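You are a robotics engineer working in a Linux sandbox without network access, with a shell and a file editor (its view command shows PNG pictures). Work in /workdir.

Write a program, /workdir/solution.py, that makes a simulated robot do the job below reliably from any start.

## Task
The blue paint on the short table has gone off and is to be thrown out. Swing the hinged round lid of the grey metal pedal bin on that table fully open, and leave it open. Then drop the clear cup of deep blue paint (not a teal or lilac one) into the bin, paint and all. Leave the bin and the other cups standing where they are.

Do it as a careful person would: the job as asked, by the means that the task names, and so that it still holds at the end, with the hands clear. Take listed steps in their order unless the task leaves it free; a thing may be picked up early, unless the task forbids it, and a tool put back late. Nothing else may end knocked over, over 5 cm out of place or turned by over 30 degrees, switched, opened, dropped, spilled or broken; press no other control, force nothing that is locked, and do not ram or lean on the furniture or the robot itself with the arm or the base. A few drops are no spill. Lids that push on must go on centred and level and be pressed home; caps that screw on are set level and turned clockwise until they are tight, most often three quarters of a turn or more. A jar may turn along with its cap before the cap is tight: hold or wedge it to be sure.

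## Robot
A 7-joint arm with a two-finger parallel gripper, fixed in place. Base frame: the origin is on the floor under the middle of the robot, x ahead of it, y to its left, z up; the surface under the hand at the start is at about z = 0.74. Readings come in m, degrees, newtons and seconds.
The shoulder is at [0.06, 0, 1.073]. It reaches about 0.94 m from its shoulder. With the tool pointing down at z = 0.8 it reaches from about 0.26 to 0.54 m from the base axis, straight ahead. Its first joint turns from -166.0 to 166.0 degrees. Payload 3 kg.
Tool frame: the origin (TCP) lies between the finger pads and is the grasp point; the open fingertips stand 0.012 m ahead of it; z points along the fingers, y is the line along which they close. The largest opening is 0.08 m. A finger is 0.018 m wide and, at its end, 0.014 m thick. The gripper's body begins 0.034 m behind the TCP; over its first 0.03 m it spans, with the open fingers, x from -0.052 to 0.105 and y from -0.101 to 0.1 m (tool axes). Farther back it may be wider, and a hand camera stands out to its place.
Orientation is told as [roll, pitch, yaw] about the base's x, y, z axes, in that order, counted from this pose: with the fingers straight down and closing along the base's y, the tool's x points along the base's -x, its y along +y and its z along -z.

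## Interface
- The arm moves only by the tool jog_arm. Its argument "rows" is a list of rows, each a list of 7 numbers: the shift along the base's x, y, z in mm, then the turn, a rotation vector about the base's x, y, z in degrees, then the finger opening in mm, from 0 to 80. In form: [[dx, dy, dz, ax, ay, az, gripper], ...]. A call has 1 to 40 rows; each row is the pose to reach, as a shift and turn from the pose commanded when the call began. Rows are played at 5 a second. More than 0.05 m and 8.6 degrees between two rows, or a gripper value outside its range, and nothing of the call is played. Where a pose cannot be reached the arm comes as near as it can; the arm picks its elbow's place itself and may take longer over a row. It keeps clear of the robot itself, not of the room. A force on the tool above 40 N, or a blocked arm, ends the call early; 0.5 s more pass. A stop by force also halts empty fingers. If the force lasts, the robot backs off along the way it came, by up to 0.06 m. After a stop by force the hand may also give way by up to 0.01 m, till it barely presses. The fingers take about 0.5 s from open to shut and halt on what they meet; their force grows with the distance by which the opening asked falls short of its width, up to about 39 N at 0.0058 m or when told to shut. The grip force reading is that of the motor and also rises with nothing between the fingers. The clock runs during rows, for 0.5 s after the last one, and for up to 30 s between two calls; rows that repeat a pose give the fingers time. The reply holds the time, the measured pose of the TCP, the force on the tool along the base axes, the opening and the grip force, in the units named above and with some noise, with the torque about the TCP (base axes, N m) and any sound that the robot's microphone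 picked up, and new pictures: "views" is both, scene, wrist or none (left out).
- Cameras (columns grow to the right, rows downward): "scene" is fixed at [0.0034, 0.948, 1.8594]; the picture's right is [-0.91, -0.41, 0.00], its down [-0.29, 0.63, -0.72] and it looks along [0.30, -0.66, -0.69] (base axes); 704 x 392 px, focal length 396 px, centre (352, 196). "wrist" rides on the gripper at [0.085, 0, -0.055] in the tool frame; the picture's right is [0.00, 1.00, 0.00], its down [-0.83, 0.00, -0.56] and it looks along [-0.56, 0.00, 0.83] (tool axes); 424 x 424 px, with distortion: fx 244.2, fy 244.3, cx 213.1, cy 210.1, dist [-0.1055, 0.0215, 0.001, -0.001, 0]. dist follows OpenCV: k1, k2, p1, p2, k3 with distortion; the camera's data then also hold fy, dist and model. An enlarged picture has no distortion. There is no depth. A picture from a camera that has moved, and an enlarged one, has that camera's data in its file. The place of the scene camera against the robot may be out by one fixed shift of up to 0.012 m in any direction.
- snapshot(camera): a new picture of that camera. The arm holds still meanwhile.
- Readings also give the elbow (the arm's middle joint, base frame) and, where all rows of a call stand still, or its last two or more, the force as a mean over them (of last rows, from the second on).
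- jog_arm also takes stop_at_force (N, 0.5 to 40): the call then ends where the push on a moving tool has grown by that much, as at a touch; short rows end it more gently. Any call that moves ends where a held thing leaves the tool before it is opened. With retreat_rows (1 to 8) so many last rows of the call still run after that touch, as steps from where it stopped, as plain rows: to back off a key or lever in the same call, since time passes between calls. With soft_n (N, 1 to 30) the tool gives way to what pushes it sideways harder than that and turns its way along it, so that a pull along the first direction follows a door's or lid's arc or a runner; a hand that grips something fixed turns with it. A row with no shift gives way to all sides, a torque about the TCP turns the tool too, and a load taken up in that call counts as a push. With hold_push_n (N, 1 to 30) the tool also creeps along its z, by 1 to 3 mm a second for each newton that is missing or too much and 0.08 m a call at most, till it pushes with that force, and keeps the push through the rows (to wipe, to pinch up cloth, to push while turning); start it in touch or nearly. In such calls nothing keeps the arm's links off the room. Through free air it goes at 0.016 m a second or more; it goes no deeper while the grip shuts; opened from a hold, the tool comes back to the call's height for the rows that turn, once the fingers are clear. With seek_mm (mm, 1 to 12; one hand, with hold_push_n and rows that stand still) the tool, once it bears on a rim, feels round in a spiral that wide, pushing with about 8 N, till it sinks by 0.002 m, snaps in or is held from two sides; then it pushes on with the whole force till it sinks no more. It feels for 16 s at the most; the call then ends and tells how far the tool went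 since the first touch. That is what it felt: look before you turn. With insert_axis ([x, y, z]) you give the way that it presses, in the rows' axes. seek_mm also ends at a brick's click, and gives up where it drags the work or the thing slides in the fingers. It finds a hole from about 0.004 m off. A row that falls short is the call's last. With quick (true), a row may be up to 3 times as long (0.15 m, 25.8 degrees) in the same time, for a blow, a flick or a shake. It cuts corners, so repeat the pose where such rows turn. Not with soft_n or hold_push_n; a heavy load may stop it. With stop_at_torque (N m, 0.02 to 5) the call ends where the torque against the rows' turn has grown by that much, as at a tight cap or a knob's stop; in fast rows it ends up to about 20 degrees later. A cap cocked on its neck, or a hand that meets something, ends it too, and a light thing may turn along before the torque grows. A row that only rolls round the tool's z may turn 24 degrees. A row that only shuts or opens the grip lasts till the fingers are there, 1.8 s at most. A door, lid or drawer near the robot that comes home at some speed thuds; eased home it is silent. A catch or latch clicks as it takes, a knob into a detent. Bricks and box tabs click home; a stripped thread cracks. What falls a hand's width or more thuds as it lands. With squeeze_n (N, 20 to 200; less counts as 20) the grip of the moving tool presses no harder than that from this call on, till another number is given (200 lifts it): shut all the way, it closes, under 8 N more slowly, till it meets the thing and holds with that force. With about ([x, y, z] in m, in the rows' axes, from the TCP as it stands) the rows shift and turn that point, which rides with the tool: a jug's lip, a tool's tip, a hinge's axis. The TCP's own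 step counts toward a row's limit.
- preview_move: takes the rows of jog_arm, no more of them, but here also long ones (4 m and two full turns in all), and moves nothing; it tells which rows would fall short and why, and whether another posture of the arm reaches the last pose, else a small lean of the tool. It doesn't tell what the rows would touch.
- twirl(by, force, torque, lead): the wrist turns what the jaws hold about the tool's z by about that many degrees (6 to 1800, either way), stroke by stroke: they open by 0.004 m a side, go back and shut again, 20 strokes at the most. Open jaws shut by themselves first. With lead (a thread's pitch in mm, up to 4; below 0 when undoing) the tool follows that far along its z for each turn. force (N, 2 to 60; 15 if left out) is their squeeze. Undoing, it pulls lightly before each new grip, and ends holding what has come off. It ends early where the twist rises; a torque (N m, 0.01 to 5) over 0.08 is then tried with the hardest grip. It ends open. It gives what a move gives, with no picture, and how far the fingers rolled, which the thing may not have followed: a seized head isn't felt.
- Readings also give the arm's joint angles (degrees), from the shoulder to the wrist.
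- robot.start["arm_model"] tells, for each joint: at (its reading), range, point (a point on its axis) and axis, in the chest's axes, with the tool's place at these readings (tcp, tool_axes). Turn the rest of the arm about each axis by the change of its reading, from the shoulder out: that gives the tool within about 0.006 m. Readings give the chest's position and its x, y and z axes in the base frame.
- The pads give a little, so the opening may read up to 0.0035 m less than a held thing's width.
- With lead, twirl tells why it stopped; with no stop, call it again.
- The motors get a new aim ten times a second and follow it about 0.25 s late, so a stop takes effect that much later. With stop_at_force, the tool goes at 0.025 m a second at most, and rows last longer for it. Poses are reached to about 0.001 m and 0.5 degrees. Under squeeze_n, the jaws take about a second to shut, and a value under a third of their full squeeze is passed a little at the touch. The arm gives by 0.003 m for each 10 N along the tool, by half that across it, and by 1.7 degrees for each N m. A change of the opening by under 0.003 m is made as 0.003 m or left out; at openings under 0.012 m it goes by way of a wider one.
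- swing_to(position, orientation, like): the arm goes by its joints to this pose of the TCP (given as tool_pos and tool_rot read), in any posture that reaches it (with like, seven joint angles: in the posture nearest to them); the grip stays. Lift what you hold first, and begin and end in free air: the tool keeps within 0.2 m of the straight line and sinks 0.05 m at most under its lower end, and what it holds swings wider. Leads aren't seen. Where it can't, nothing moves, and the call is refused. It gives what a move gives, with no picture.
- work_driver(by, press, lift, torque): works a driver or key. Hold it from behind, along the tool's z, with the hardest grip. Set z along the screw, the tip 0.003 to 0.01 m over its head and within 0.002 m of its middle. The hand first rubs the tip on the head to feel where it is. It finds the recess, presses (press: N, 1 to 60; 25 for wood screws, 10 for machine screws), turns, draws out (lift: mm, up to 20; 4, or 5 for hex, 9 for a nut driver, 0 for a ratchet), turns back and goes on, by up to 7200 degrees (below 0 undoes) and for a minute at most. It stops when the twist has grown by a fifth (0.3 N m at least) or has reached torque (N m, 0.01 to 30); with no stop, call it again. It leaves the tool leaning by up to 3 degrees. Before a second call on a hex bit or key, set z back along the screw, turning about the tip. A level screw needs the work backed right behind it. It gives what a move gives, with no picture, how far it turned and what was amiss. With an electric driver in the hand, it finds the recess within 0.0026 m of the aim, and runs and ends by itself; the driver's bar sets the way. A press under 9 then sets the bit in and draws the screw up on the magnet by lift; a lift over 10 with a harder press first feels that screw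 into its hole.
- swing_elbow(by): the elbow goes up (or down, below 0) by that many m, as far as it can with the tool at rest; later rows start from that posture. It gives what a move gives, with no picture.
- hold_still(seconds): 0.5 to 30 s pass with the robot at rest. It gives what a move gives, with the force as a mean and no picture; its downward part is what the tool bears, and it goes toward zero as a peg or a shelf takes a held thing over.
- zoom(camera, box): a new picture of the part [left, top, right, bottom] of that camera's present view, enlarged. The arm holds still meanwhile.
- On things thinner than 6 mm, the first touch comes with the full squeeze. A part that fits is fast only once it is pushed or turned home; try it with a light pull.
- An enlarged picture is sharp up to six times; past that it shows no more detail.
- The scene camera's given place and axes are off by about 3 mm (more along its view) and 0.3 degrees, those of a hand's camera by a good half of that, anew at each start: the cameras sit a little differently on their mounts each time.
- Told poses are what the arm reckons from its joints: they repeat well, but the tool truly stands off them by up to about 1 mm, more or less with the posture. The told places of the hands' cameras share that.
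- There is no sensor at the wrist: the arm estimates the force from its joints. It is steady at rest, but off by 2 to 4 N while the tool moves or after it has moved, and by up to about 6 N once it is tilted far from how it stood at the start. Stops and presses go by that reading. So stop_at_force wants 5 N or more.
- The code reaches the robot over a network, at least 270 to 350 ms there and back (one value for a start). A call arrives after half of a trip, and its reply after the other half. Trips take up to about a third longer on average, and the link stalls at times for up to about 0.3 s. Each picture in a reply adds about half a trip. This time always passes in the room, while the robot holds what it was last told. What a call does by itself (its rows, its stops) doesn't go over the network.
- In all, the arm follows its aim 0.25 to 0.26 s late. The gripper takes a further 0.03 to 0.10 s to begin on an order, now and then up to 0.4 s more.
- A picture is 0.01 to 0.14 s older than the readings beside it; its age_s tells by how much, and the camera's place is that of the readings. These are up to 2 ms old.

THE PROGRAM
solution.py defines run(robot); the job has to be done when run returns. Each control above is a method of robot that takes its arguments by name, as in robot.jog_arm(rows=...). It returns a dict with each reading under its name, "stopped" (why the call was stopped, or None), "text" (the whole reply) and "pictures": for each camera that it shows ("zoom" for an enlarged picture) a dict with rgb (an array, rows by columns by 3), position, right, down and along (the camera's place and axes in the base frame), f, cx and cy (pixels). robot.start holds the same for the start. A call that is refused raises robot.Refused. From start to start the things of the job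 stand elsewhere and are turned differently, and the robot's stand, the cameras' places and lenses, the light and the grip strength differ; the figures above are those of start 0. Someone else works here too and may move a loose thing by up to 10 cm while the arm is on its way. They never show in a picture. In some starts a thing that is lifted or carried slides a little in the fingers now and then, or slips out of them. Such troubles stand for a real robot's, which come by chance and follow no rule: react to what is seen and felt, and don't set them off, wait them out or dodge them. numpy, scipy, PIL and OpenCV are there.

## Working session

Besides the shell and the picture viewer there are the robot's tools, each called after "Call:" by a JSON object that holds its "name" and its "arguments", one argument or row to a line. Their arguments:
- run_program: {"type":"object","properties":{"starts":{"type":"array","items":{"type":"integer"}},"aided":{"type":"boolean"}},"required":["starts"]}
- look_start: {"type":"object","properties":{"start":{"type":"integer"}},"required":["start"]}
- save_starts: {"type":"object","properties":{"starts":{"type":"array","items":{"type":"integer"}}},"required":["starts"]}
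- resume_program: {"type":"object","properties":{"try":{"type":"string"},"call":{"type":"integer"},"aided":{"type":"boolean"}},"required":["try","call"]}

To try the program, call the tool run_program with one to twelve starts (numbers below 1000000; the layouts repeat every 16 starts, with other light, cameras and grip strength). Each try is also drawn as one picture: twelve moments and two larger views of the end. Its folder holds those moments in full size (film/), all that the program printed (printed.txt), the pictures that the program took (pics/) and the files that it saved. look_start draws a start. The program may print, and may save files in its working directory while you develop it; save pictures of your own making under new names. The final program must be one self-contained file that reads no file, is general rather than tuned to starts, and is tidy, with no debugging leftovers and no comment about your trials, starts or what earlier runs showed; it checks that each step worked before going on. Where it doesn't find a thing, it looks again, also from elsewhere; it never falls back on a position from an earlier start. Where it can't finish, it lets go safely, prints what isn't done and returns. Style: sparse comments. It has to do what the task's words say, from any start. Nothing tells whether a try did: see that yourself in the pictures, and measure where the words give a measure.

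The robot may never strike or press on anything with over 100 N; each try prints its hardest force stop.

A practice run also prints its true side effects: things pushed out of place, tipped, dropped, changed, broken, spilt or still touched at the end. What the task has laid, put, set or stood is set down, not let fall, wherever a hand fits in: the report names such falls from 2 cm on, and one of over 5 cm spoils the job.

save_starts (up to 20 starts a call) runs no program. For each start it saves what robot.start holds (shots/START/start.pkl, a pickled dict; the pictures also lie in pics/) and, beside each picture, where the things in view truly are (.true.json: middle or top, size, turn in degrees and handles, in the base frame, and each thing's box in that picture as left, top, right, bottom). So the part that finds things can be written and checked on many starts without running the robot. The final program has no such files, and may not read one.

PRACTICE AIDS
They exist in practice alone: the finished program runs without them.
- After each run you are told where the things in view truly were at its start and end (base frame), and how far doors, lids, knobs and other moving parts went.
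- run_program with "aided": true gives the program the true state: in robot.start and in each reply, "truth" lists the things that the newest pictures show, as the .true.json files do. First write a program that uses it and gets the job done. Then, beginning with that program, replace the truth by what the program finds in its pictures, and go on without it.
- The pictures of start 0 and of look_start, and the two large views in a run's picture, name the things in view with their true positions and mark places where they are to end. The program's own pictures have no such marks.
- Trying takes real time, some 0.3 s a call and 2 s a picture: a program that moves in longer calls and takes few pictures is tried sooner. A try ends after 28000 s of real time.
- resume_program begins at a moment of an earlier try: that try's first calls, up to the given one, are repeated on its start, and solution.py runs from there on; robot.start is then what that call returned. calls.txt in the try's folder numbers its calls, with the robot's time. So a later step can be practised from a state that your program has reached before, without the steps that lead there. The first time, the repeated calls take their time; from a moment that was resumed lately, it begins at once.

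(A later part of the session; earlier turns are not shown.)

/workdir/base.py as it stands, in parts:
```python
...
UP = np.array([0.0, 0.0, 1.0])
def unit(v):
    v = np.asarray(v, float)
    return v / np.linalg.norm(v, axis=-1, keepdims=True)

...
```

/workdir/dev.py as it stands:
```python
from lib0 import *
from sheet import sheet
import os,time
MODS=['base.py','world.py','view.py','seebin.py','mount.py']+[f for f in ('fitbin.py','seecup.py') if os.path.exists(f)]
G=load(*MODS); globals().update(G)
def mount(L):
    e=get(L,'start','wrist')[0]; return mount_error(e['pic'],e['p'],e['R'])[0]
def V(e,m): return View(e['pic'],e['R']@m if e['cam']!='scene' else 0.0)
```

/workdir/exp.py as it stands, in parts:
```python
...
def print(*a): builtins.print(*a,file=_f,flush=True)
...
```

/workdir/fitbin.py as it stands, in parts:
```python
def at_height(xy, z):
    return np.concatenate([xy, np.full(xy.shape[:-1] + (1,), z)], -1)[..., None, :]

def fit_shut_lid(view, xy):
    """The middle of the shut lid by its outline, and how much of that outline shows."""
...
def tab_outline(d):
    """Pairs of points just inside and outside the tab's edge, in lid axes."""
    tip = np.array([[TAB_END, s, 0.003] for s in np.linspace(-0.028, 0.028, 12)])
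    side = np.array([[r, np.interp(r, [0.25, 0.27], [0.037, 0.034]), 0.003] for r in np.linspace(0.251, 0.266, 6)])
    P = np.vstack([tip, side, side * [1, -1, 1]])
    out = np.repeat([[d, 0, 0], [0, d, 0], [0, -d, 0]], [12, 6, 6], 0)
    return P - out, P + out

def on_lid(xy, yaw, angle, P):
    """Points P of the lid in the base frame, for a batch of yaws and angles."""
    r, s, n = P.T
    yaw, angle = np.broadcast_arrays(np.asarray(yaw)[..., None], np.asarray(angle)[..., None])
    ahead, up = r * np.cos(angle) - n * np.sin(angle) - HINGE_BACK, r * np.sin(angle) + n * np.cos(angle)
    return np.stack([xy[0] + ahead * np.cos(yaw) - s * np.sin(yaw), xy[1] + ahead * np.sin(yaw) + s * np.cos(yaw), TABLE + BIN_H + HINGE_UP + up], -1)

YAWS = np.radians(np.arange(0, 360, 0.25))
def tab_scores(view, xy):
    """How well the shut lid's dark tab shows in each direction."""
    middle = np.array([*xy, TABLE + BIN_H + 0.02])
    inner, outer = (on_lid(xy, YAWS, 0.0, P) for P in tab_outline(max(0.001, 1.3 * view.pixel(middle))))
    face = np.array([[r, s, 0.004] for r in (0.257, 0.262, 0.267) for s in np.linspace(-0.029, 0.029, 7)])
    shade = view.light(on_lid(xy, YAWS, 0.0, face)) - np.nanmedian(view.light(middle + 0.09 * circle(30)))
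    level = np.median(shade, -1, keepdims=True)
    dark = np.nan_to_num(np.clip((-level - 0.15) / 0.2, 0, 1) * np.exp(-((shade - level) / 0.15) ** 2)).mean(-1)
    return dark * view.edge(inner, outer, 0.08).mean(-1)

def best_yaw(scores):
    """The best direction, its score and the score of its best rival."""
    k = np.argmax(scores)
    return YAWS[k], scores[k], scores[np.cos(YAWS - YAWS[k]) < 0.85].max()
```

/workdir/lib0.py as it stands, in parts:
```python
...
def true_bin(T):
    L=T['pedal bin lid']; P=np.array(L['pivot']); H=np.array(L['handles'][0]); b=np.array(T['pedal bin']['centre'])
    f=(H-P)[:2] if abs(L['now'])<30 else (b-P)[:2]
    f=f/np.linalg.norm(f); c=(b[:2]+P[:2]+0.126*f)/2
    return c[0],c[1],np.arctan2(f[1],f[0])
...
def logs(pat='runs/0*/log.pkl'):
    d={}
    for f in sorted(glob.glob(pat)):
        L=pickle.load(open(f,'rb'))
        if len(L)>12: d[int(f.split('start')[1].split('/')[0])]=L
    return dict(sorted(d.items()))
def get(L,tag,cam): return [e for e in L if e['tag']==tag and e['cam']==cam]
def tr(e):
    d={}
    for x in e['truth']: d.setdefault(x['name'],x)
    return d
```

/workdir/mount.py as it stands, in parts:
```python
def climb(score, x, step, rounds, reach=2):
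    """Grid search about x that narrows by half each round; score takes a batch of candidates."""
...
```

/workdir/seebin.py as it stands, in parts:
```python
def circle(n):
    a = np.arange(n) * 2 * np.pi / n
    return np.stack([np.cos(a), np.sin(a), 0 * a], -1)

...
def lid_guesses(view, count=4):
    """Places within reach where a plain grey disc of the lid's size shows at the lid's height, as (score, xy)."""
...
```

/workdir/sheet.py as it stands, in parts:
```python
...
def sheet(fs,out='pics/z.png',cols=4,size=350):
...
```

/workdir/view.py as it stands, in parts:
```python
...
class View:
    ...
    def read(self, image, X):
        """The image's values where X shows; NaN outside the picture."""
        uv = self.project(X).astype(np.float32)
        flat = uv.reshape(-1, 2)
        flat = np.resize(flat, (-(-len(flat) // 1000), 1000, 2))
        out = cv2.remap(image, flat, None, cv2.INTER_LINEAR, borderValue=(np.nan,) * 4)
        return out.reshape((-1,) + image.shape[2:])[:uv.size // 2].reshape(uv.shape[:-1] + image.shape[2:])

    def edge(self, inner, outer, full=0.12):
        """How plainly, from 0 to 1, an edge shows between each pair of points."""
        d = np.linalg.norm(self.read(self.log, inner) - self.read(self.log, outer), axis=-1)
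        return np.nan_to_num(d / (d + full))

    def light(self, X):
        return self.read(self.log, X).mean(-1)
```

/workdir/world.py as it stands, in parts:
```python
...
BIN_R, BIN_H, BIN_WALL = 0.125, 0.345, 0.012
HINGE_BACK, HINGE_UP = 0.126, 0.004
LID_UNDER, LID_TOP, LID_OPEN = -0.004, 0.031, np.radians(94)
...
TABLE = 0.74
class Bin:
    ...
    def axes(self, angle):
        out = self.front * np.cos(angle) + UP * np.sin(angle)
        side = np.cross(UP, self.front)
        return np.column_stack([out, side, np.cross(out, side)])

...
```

```bash
cd /workdir && python3 - <<'E'
s=open('view.py').read()
s=s.replace("return np.nan_to_num(d / (d + full))","return np.nan_to_num(d ** 1.5 / (d ** 1.5 + full ** 1.5))")
open('view.py','w').write(s)
s=open('fitbin.py').read()
a=s.index("    shade = view.light"); b=s.index("def best_yaw")
s=s[:a]+'''    shade = view.read(view.log, on_lid(xy, YAWS, 0.0, face)) - np.median(view.read(view.log, middle + 0.09 * circle(30)), 0)
    level = np.median(shade, 1, keepdims=True)
    even = np.exp(-((shade - level).mean(-1) / 0.25) ** 2)
    dark = np.clip((-level.mean(-1) - 0.25) / 0.3, 0, 1) * np.clip(0.6 + 6 * (level[..., 0] - level[..., 2]), 0.3, 1)
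    return np.nan_to_num(even * dark).mean(-1) * view.edge(inner, outer, 0.2).mean(-1)

'''+s[b:]
open('fitbin.py','w').write(s)
E
python3 - <<'E'
from dev import *
D=logs()
for k,L in D.items():
    m=mount(L); e=get(L,'top','zoom')[0]; x,y,yaw=true_bin(tr(e)); out=[]
    v=V(e,m); g=lid_guesses(v,2); t=time.time(); xy,s=fit_shut_lid(v,g[0][1]); out+=[((xy-(x,y))*1000).round(1)]
    ya,s1,s2=best_yaw(tab_scores(v,xy))
    print(k,*out,round(s,2),np.degrees((ya-yaw+np.pi)%(2*np.pi)-np.pi).round(1),round(s1,2),round(s2,2))
# open views: unwrap mouth and lid
acc=[];acc2=[];acc3=[];acc4=[]
for k,L in D.items():
    m=mount(L); e=get(L,'open','zoom')[0]; v=V(e,m); b=Bin(*true_bin(tr(e)))
    a,r=np.meshgrid(np.linspace(0,2*np.pi,360),np.arange(.105,.14,.00025))
    I=v.read(v.rgb,np.stack([b.xy[0]+r*np.cos(a+b.yaw),b.xy[1]+r*np.sin(a+b.yaw),0*r+b.top],-1))
    J=v.read(v.rgb,b.hinge+np.stack([HINGE_BACK+r*np.cos(a),r*np.sin(a),0*r-0.004],-1)@b.axes(LID_OPEN).T)
    m=np.nan_to_num(np.hstack([I*2,J*1.5])).clip(0,255).astype(np.uint8)[...,::-1].copy()
    for x in (.12,.125): m[int((x-.105)/.00025),::6]=(0,0,255)
    acc.append(m)
    e=get(L,'pre','wrist')[0]; v=V(e,mount(L)); az=np.arctan2(*(v.place[:2]-b.xy)[::-1])
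    a,z=np.meshgrid(np.linspace(-1.2,1.2,240)+az,np.arange(1.1,1.06,-.00025))
    m=np.nan_to_num(1.5*v.read(v.rgb,np.stack([b.xy[0]+.124*np.cos(a),b.xy[1]+.124*np.sin(a),z],-1))).clip(0,255).astype(np.uint8)[...,::-1].copy()
    for x in (1.085,1.075): m[int((1.1-x)/.00025),::6]=(0,0,255)
    acc2.append(m)
sheet(acc,'pics/z.png',2,800); sheet(acc2,'pics/z2.png',4,360)
E
```

```text
16 [ 0.2 -0.4] 0.8 -0.2 0.57 0.2
17 [-0.2  1.6] 0.82 0.0 0.75 0.21
18 [-0.7 -0.2] 0.85 0.1 0.69 0.24
19 [ 1.8 -1.3] 0.87 -0.0 0.8 0.11
20 [0.7 0.8] 0.84 0.4 0.66 0.25
21 [-0.7  1.1] 0.75 -0.3 0.82 0.37
22 [-1.3  0.6] 0.82 0.0 0.87 0.25
23 [-1.3  0.2] 0.87 0.2 0.63 0.24
24 [-1.1  0.7] 0.81 0.2 0.87 0.18
25 [-0.5 -1.3] 0.82 -0.3 0.81 0.23
26 [ 0.  -1.7] 0.86 -0.1 0.91 0.24
27 [ 1.1 -0.6] 0.8 0.5 0.62 0.21
28 [ 0.1 -0.1] 0.84 0.1 0.6 0.17
29 [0.6 1.7] 0.84 -0.4 0.71 0.15
30 [1.5 0.1] 0.8 -0.1 0.73 0.2
31 [ 2.2 -1.6] 0.78 -0.2 0.76 0.15
```

View /workdir/pics/z.png

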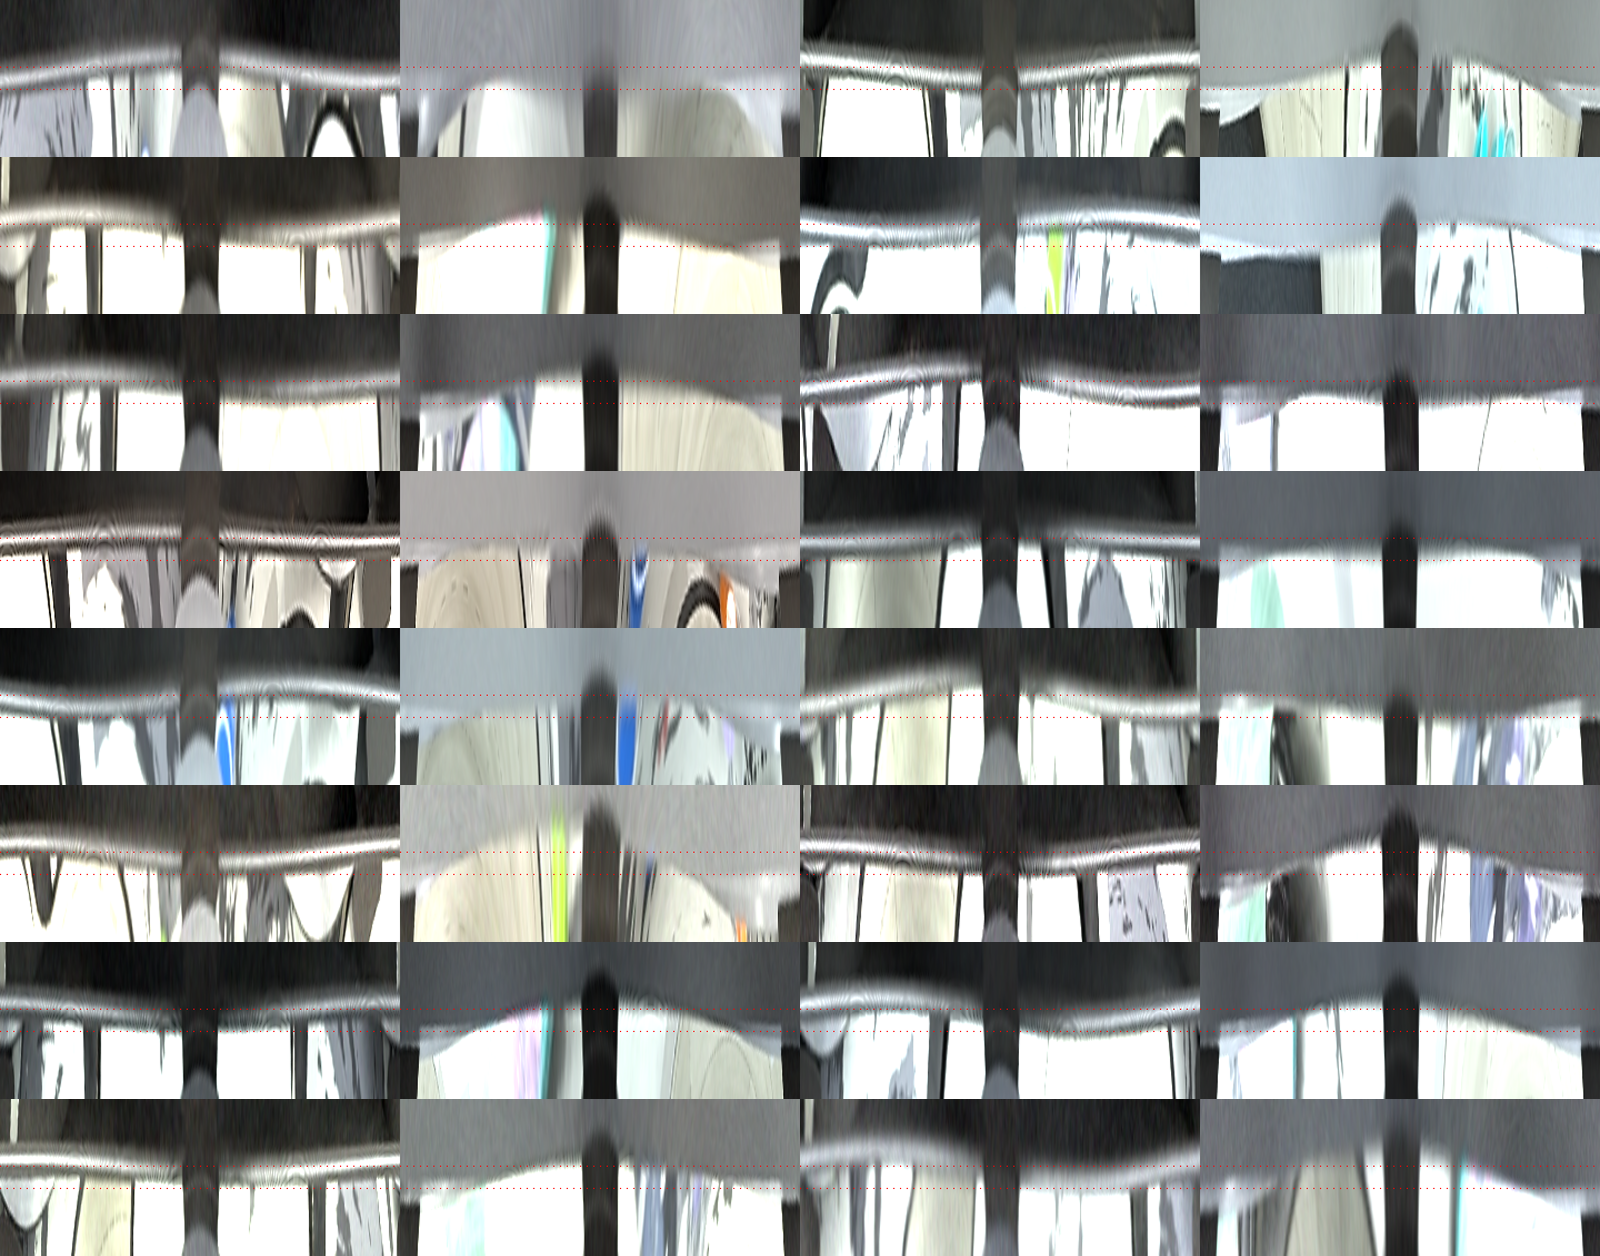

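View /workdir/pics/z2.png

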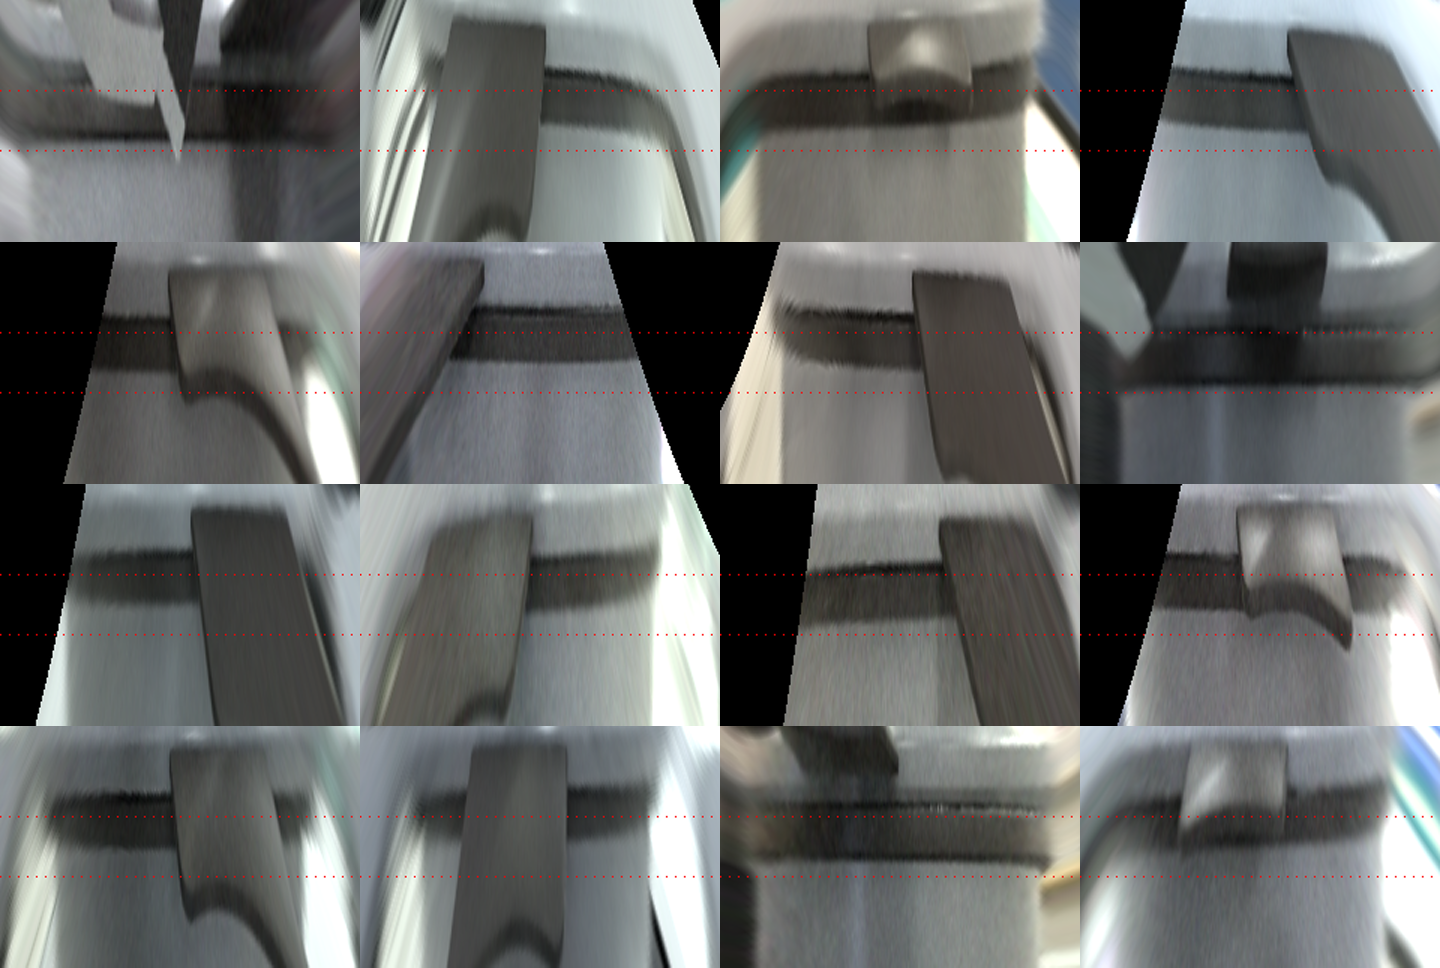

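```bash
cd /workdir && python3 - <<'E'
from dev import *
from scipy.optimize import minimize
D=logs()
O=[];P=[]
for k,L in D.items():
    m=mount(L); e=get(L,'open','zoom')[0]; O.append((V(e,m),Bin(*true_bin(tr(e))),np.radians(abs(tr(e)['pedal bin lid']['now']))))
    e=get(L,'pre','wrist')[0]; P.append((V(e,m),Bin(*true_bin(tr(get(L,'top','zoom')[0])))))
U=circle(90)
def opt(f,x0):
    r=minimize(lambda x:-f(np.array(x)/1000),np.array(x0)*1000,method='Nelder-Mead',options=dict(initial_simplex=np.array(x0)*1000+np.vstack([np.zeros(len(x0)),1.5*np.eye(len(x0))]),xatol=.02,fatol=1e-5)); print(f.__name__,r.x.round(1),-r.fun)
def mouth(x): return np.mean([np.nan_to_num(np.clip(v.light(np.array([*b.xy,x[1]])+(x[0]+.0013)*U)-v.light(np.array([*b.xy,x[1]])+(x[0]-.0013)*U),-.4,.4)).mean() for v,b,a in O])
opt(mouth,[.1175,1.085])
def outer(x): return np.mean([v.edge(np.array([*b.xy,x[1]])+(x[0]+.0013)*U,np.array([*b.xy,x[1]])+(x[0]-.0013)*U,.4).mean() for v,b,a in O])
opt(outer,[.123,1.085])
def under(x): return np.mean([v.edge(*[on_lid(b.xy,b.yaw,a,np.array([x[2],0,x[1]])+(x[0]+d)*U) for d in(-.0013,.0013)]).mean() for v,b,a in O])
opt(under,[.123,-.001,.126])
def tab(x): return np.mean([v.edge(*[on_lid(b.xy,b.yaw,a,Q+[x[0],0,x[1]]) for Q in tab_outline(.001)]).mean() for v,b,a in O])
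opt(tab,[0,0])
def sides(v,b,r):
    d=v.place[:2]-b.xy; az=np.arctan2(d[1],d[0]); h=np.arccos(r/np.linalg.norm(d))
    u=np.array([[np.cos(az+s*h),np.sin(az+s*h),0] for s in(-1,1)])
    return [np.array([*b.xy,0])+(r+k)*u[:,None]+np.linspace(.8,1.07,20)[:,None]*UP for k in(-.001,.001)]
def body(x): return np.mean([v.edge(*sides(v,b,x[0])).mean() for v,b in P])
opt(body,[.122])
def band(x):
    s=0
    for v,b in P:
        d=v.place[:2]-b.xy; u=U[U[:,:2]@d>.13]; X=np.array([*b.xy,0])+x[0]*u
        f=lambda z:np.nan_to_num(np.clip(v.light(X+(z+.001)*UP)-v.light(X+(z-.001)*UP),-.3,.3)).mean()
        s+=f(x[1])-f(x[2])
    return s/16
opt(band,[.123,1.0865,1.078])
E
```

```text
mouth [ 116.4 1087. ] 0.32157808542251587
outer [ 122.5 1089.2] 0.4752523899078369
under [123.3  -4.3 129.5] 0.6749532222747803
tab [-0.3 -0.8] 0.8470944166183472
body [121.5] 0.5779225826263428
band [ 122.6 1087.8 1077.4] 0.2740519940853119
```

```bash
cd /workdir && cat >> fitbin.py <<'E'

def fit_body(view, xy):
    """The bin's place from close by, by its two sides and the dark band under the lid."""
    sight = view.place[:2] - xy
    bearing, half = np.arctan2(sight[1], sight[0]), np.arccos(min(1, 0.1215 / np.linalg.norm(sight)))
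    a = bearing + half * np.array([-1, 1, *np.linspace(-0.9, 0.9, 30)])
    U = np.stack([np.cos(a), np.sin(a), 0 * a], -1)
    inner, outer = ((r * U[:2, None] + np.linspace(0.08, 0.33, 15)[:, None] * UP).reshape(-1, 3) for r in (0.12, 0.123))

    def score(c):
        foot = at_height(c, TABLE)
        low, band, high = (view.light(foot + 0.1226 * U[2:] + (BIN_H + h) * UP) for h in (-0.0095, -0.002, 0.0055))
        return view.edge(foot + inner, foot + outer).mean(-1) + np.nan_to_num(np.clip((np.minimum(low, high) - band) / 0.25, -1, 1)).mean(-1)

    return climb(score, xy, 0.002, 3, reach=45)

def fit_mouth(view, xy):
    """The middle of the open bin's black mouth, and how much of its rim shows."""
    U, z = circle(72), TABLE + BIN_H + 0.002

    def rough(c):
        inside, outside = (view.light(at_height(c, z) + r * U) for r in (0.107, 0.131))
        return np.nan_to_num(np.clip(outside - inside, -0.5, 0.5)).mean(-1)

    def fine(c):
        inside, rim = (view.light(at_height(c, z) + r * U) for r in (0.1148, 0.118))
        return np.nan_to_num(np.clip((rim - inside) / 0.4, -1, 1) * (inside < np.log(75))).mean(-1)

    return climb(fine, climb(rough, xy, 0.006, 1, reach=20)[0], 0.0015, 3, reach=12)

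def fit_open_lid(view, xy, yaw):
    """The raised lid's yaw and angle, by its outline and its tab, and how much of them shows."""
    rim = [np.array([HINGE_BACK, 0, -0.0027]) + r * circle(48) for r in (0.1218, 0.1248)]
    inner, outer = (np.vstack(P) for P in zip(rim, tab_outline(0.0013)))
    score = lambda x: view.edge(on_lid(xy, *x.T, inner), on_lid(xy, *x.T, outer)).mean(-1)
    return climb(score, np.array([yaw, np.radians(80)]), np.radians([0.5, 0.4]), 3, reach=50)
E
python3 - <<'E'
from dev import *
D=logs(); rng=np.random.default_rng(0)
for k,L in D.items():
    m=mount(L); e=get(L,'top','zoom')[0]; x,y,yaw=true_bin(tr(e)); T=np.array([x,y]); t=time.time()
    v=V(get(L,'pre','wrist')[0],m); c,s=fit_body(v,T+rng.normal(0,.002,2)); out=[((c-T)*1000).round(1),round(s,2)]
    c,s=fit_body(v,T+0.05*unit(rng.normal(0,1,2))); out+=[((c-T)*1000).round(1),round(s,2),'|']
    out+=[round(fit_mouth(V(e,m),T)[1],2)]
    e=get(L,'open','zoom')[0]; x,y,yaw=true_bin(tr(e)); T=np.array([x,y]); v=V(e,m)
    c,s=fit_mouth(v,T+rng.normal(0,.04,2)); out+=[((c-T)*1000).round(1),round(s,2)]
    (ya,an),s=fit_open_lid(v,c,yaw+rng.normal(0,.05)); out+=[np.degrees([ya-yaw,an]).round(1),round(s,2),tr(e)['pedal bin lid']['now']]
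    e=get(L,'end','zoom')[0]; c,s=fit_mouth(V(e,m),T); out+=[((c-T)*1000).round(1),round(s,2)]
    print(k,*out,round(time.time()-t,1))
E
```

```text
16 [-0.7 -0.3] 1.22 [-1.2  0.1] 1.23 | 0.1 [2.6 1.3] 0.94 [-0.1 94.1] 0.63 94.0 [ 1.1 -1.9] 0.95 0.6
17 [1.4 0.6] 1.14 [4.1 6.4] 0.97 | 0.1 [-1.3  0.7] 0.92 [-0.6 94.6] 0.69 94.0 [-1.1  3. ] 0.97 0.5
18 [1.5 2. ] 1.74 [-1.7  0.4] 1.76 | 0.06 [1.8 3.1] 0.89 [-0.1 94. ] 0.9 94.0 [0.4 3.8] 0.95 0.5
19 [ 0.2 -1.3] 1.01 [-0.4 -1.4] 0.96 | 0.04 [ 0.8 -0.1] 0.91 [-0.8 92.7] 0.73 94.0 [0. 0.] 0.96 0.5
20 [-9.4 -9.6] 0.91 [-11.  -11.6] 1.12 | 0.11 [0.4 1.8] 0.9 [-0.1 94.5] 0.88 94.0 [0.8 2.3] 0.92 0.5
21 [1.2 2.2] 1.18 [-0.7  2.3] 1.21 | 0.08 [-1.4  0.6] 0.9 [-0.  93.5] 0.93 94.0 [-1.5  2.2] 0.95 0.5
22 [2.2 0.6] 1.21 [ 2.2 -0.2] 0.9 | 0.17 [ 0.2 -2.2] 0.91 [-0.5 94. ] 0.65 94.0 [-1.9 -1.5] 0.95 0.5
23 [ 1.6 -1.8] 1.54 [ 1.5 -1.7] 1.5 | 0.15 [-2.2  1. ] 0.89 [-0.2 94.7] 0.89 94.0 [2.2 3. ] 0.95 0.5
24 [-2.1 -0.1] 1.07 [2.4 0.6] 0.92 | 0.15 [0.2 0.5] 0.93 [-0.5 94.4] 0.65 94.0 [-3.  -0.8] 0.95 0.5
25 [-3.   3.7] 1.04 [ 1.9 -0.7] 0.97 | 0.02 [-1.2  4. ] 0.9 [-0.8 93.8] 0.88 94.0 [ 0.7 -3. ] 0.93 0.5
26 [ 1.6 -2.6] 1.03 [ 3.1 -3.7] 1.22 | 0.11 [-2.9 -2.6] 0.92 [ 0.1 93.1] 0.66 94.0 [-3. -3.] 0.94 0.5
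27 [-2.1  1.6] 1.36 [-2.2  1.2] 1.33 | 0.09 [-0.2 -0.9] 0.88 [-0.  95.2] 0.85 94.0 [ 2.6 -2.2] 0.93 0.5
28 [-0.1  0.3] 1.35 [-1.   0.1] 1.09 | 0.16 [2.4 1.2] 0.88 [-0.3 94.2] 0.9 94.0 [1.9 2.2] 0.95 0.6
29 [0.1 1.1] 1.18 [-0.3  2.1] 1.03 | 0.07 [2.3 3.4] 0.87 [-0.4 94.3] 0.9 94.0 [3.  1.5] 0.91 0.5
30 [-1.7 -0.3] 1.49 [-2.4  0.6] 1.43 | 0.06 [0.9 2. ] 0.89 [-0.7 94.8] 0.86 94.0 [ 3.  -0.7] 0.94 0.5
31 [ 2.9 -0.4] 1.62 [ 2.8 -0.2] 1.6 | 0.11 [ 2.  -1.9] 0.92 [-0.2 93.6] 0.85 94.0 [ 0.8 -1.1] 0.97 0.5
```

```bash
cd /workdir && sed -i 's|return np.nan_to_num(np.clip((rim - inside) / 0.4, -1, 1) \* (inside < np.log(75))).mean(-1)|return np.nan_to_num(np.tanh((rim - inside) / 0.6) * (inside < np.log(75))).mean(-1)|' fitbin.py && python3 - <<'E'
from dev import *
D=logs()
for k,L in D.items():
    m=mount(L); e=get(L,'open','zoom')[0]; x,y,yaw=true_bin(tr(e)); T=np.array([x,y]); v=V(e,m); out=[]
    c,s=fit_mouth(v,T+.02); out+=[((c-T)*1000).round(1),round(s,2)]
    (ya,an),s=fit_open_lid(v,c,yaw+.05); out+=[np.degrees([ya-yaw,an]).round(1),round(s,2)]
    e=get(L,'end','zoom')[0]; c,s=fit_mouth(V(e,m),T); out+=[((c-T)*1000).round(1),round(s,2)]
    print(k,*out)
sheet([get(L,'cup','zoom')[0]['pic']['rgb'][...,::-1] for L in D.values()],'pics/z.png',4,400)
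sheet([get(L,t,c)[0]['pic']['rgb'][...,::-1] for L in list(D.values())[:8] for t,c in (('hover','zoom'),('up','wrist'),('end','zoom'))],'pics/z2.png',6,320)
print(json.dumps(get(D[16],'cup','zoom')[0]['truth'])[:1800])
E
```

```text
16 [1.6 2. ] 0.73 [-0.  94.9] 0.63 [1.5 0. ] 0.74
17 [-0.6  1.6] 0.7 [-0.3 94. ] 0.71 [-1.5  2.3] 0.75
18 [0.5 2.4] 0.67 [-0.3 94.5] 0.88 [-1.9  1.5] 0.68
19 [ 1.2 -0.6] 0.7 [-0.5 92.9] 0.73 [0.4 0.4] 0.75
20 [-0.2  1.2] 0.65 [-0.3 94.7] 0.87 [-1.9  0.4] 0.68
21 [-2.5  2.4] 0.68 [-0.4 94.1] 0.91 [-1.9  1.5] 0.7
22 [ 0.9 -1.7] 0.7 [-0.3 94.2] 0.64 [-1.5 -1.9] 0.72
23 [-2.1  0.1] 0.69 [-0.  94.7] 0.89 [-0.7  0.7] 0.67
24 [0.9 1.6] 0.73 [-0.1 94.5] 0.65 [-2.6  0.8] 0.76
25 [-2.1  3.5] 0.68 [-0.5 94. ] 0.88 [-2.2 -1.5] 0.7
26 [-2.1 -2.1] 0.72 [ 0.2 93.4] 0.67 [-2.6 -1.9] 0.75
27 [0.5 0.5] 0.67 [-0.4 95.2] 0.84 [-0.4 -0.8] 0.67
28 [0.5 0.1] 0.68 [-0.  94.9] 0.89 [1.5 1.9] 0.66
29 [0.1 2.4] 0.66 [-0.3 95. ] 0.9 [-0.7  1.5] 0.67
30 [0.1 0.5] 0.7 [-0.1 94.8] 0.88 [-0.4  0. ] 0.7
31 [ 3.1 -1. ] 0.67 [-0.3 94.1] 0.85 [0.4 1.1] 0.73
[{"name": "pedal bin lid", "centre": [0.208, 0.353, 1.214], "handles": [[0.21, 0.355, 1.35]], "moves": "turns", "axis": [0.85, -0.52, 0.0], "pivot": [0.22, 0.372, 1.089], "now": 94.0, "shut_open": [0.0, 94.0]}, {"name": "paint cup", "centre": [0.055, 0.437, 0.783], "size": [0.066, 0.063, 0.085], "yaw": -32.0, "tilt": 0, "foot_top_z": [0.74, 0.825]}, {"name": "pedal bin", "centre": [0.285, 0.479, 0.912], "size": [0.25, 0.25, 0.345], "yaw": 149.0, "tilt": 0, "foot_top_z": [0.74, 1.085]}, {"name": "paint cup", "centre": [-0.1, 0.487, 0.783], "size": [0.066, 0.063, 0.085], "yaw": 0.0, "tilt": 0, "foot_top_z": [0.74, 0.825]}, {"name": "paint cup", "centre": [-0.061, 0.65, 0.783], "size": [0.066, 0.063, 0.085], "yaw": -51.0, "tilt":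 0, "foot_top_z": [0.74, 0.825]}, {"name": "paint cup", "centre": [-0.146, 0.629, 0.783], "size": [0.066, 0.063, 0.085], "yaw": 56.0, "tilt": 0, "foot_top_z": [0.74, 0.825]}, {"name": "paint cup", "centre": [-0.2, 0.507, 0.783], "size": [0.066, 0.063, 0.085], "yaw": 0.0, "tilt": 0, "foot_top_z": [0.74, 0.825]}, {"name": "paint cup", "centre": [-0.074, 0.72, 0.783], "size": [0.066, 0.063, 0.085], "yaw": 52.0, "tilt": 0, "foot_top_z": [0.74, 0.825]}, {"name": "paint cup", "centre": [-0.004, 0.742, 0.783], "size": [0.066, 0.063, 0.085], "yaw": -15.0, "tilt": 0, "foot_top_z": [0.74, 0.825]}, {"name": "paint cup", "centre": [-0.145, 0.745, 0.783], "size": [0.066, 0.063, 0.085], "yaw": -73.0, "tilt": 0, "foot_top_z": [0.74, 0.825]}, {"name": "paint cup", "centre": [-0.078, 0.789, 0.783], "size": [0.066, 0.063, 0.085], "yaw": 104.0, "tilt": 0, "foot_top_z": [0.74, 0.825]}, {"name": "paint cup", "centre": [0.098, 0.787, 0.783], "size": [0.066, 0.063, 0.085], "yaw": -135.0, "tilt": 0, "foot_top_z": [0.74, 0.825]}]
```

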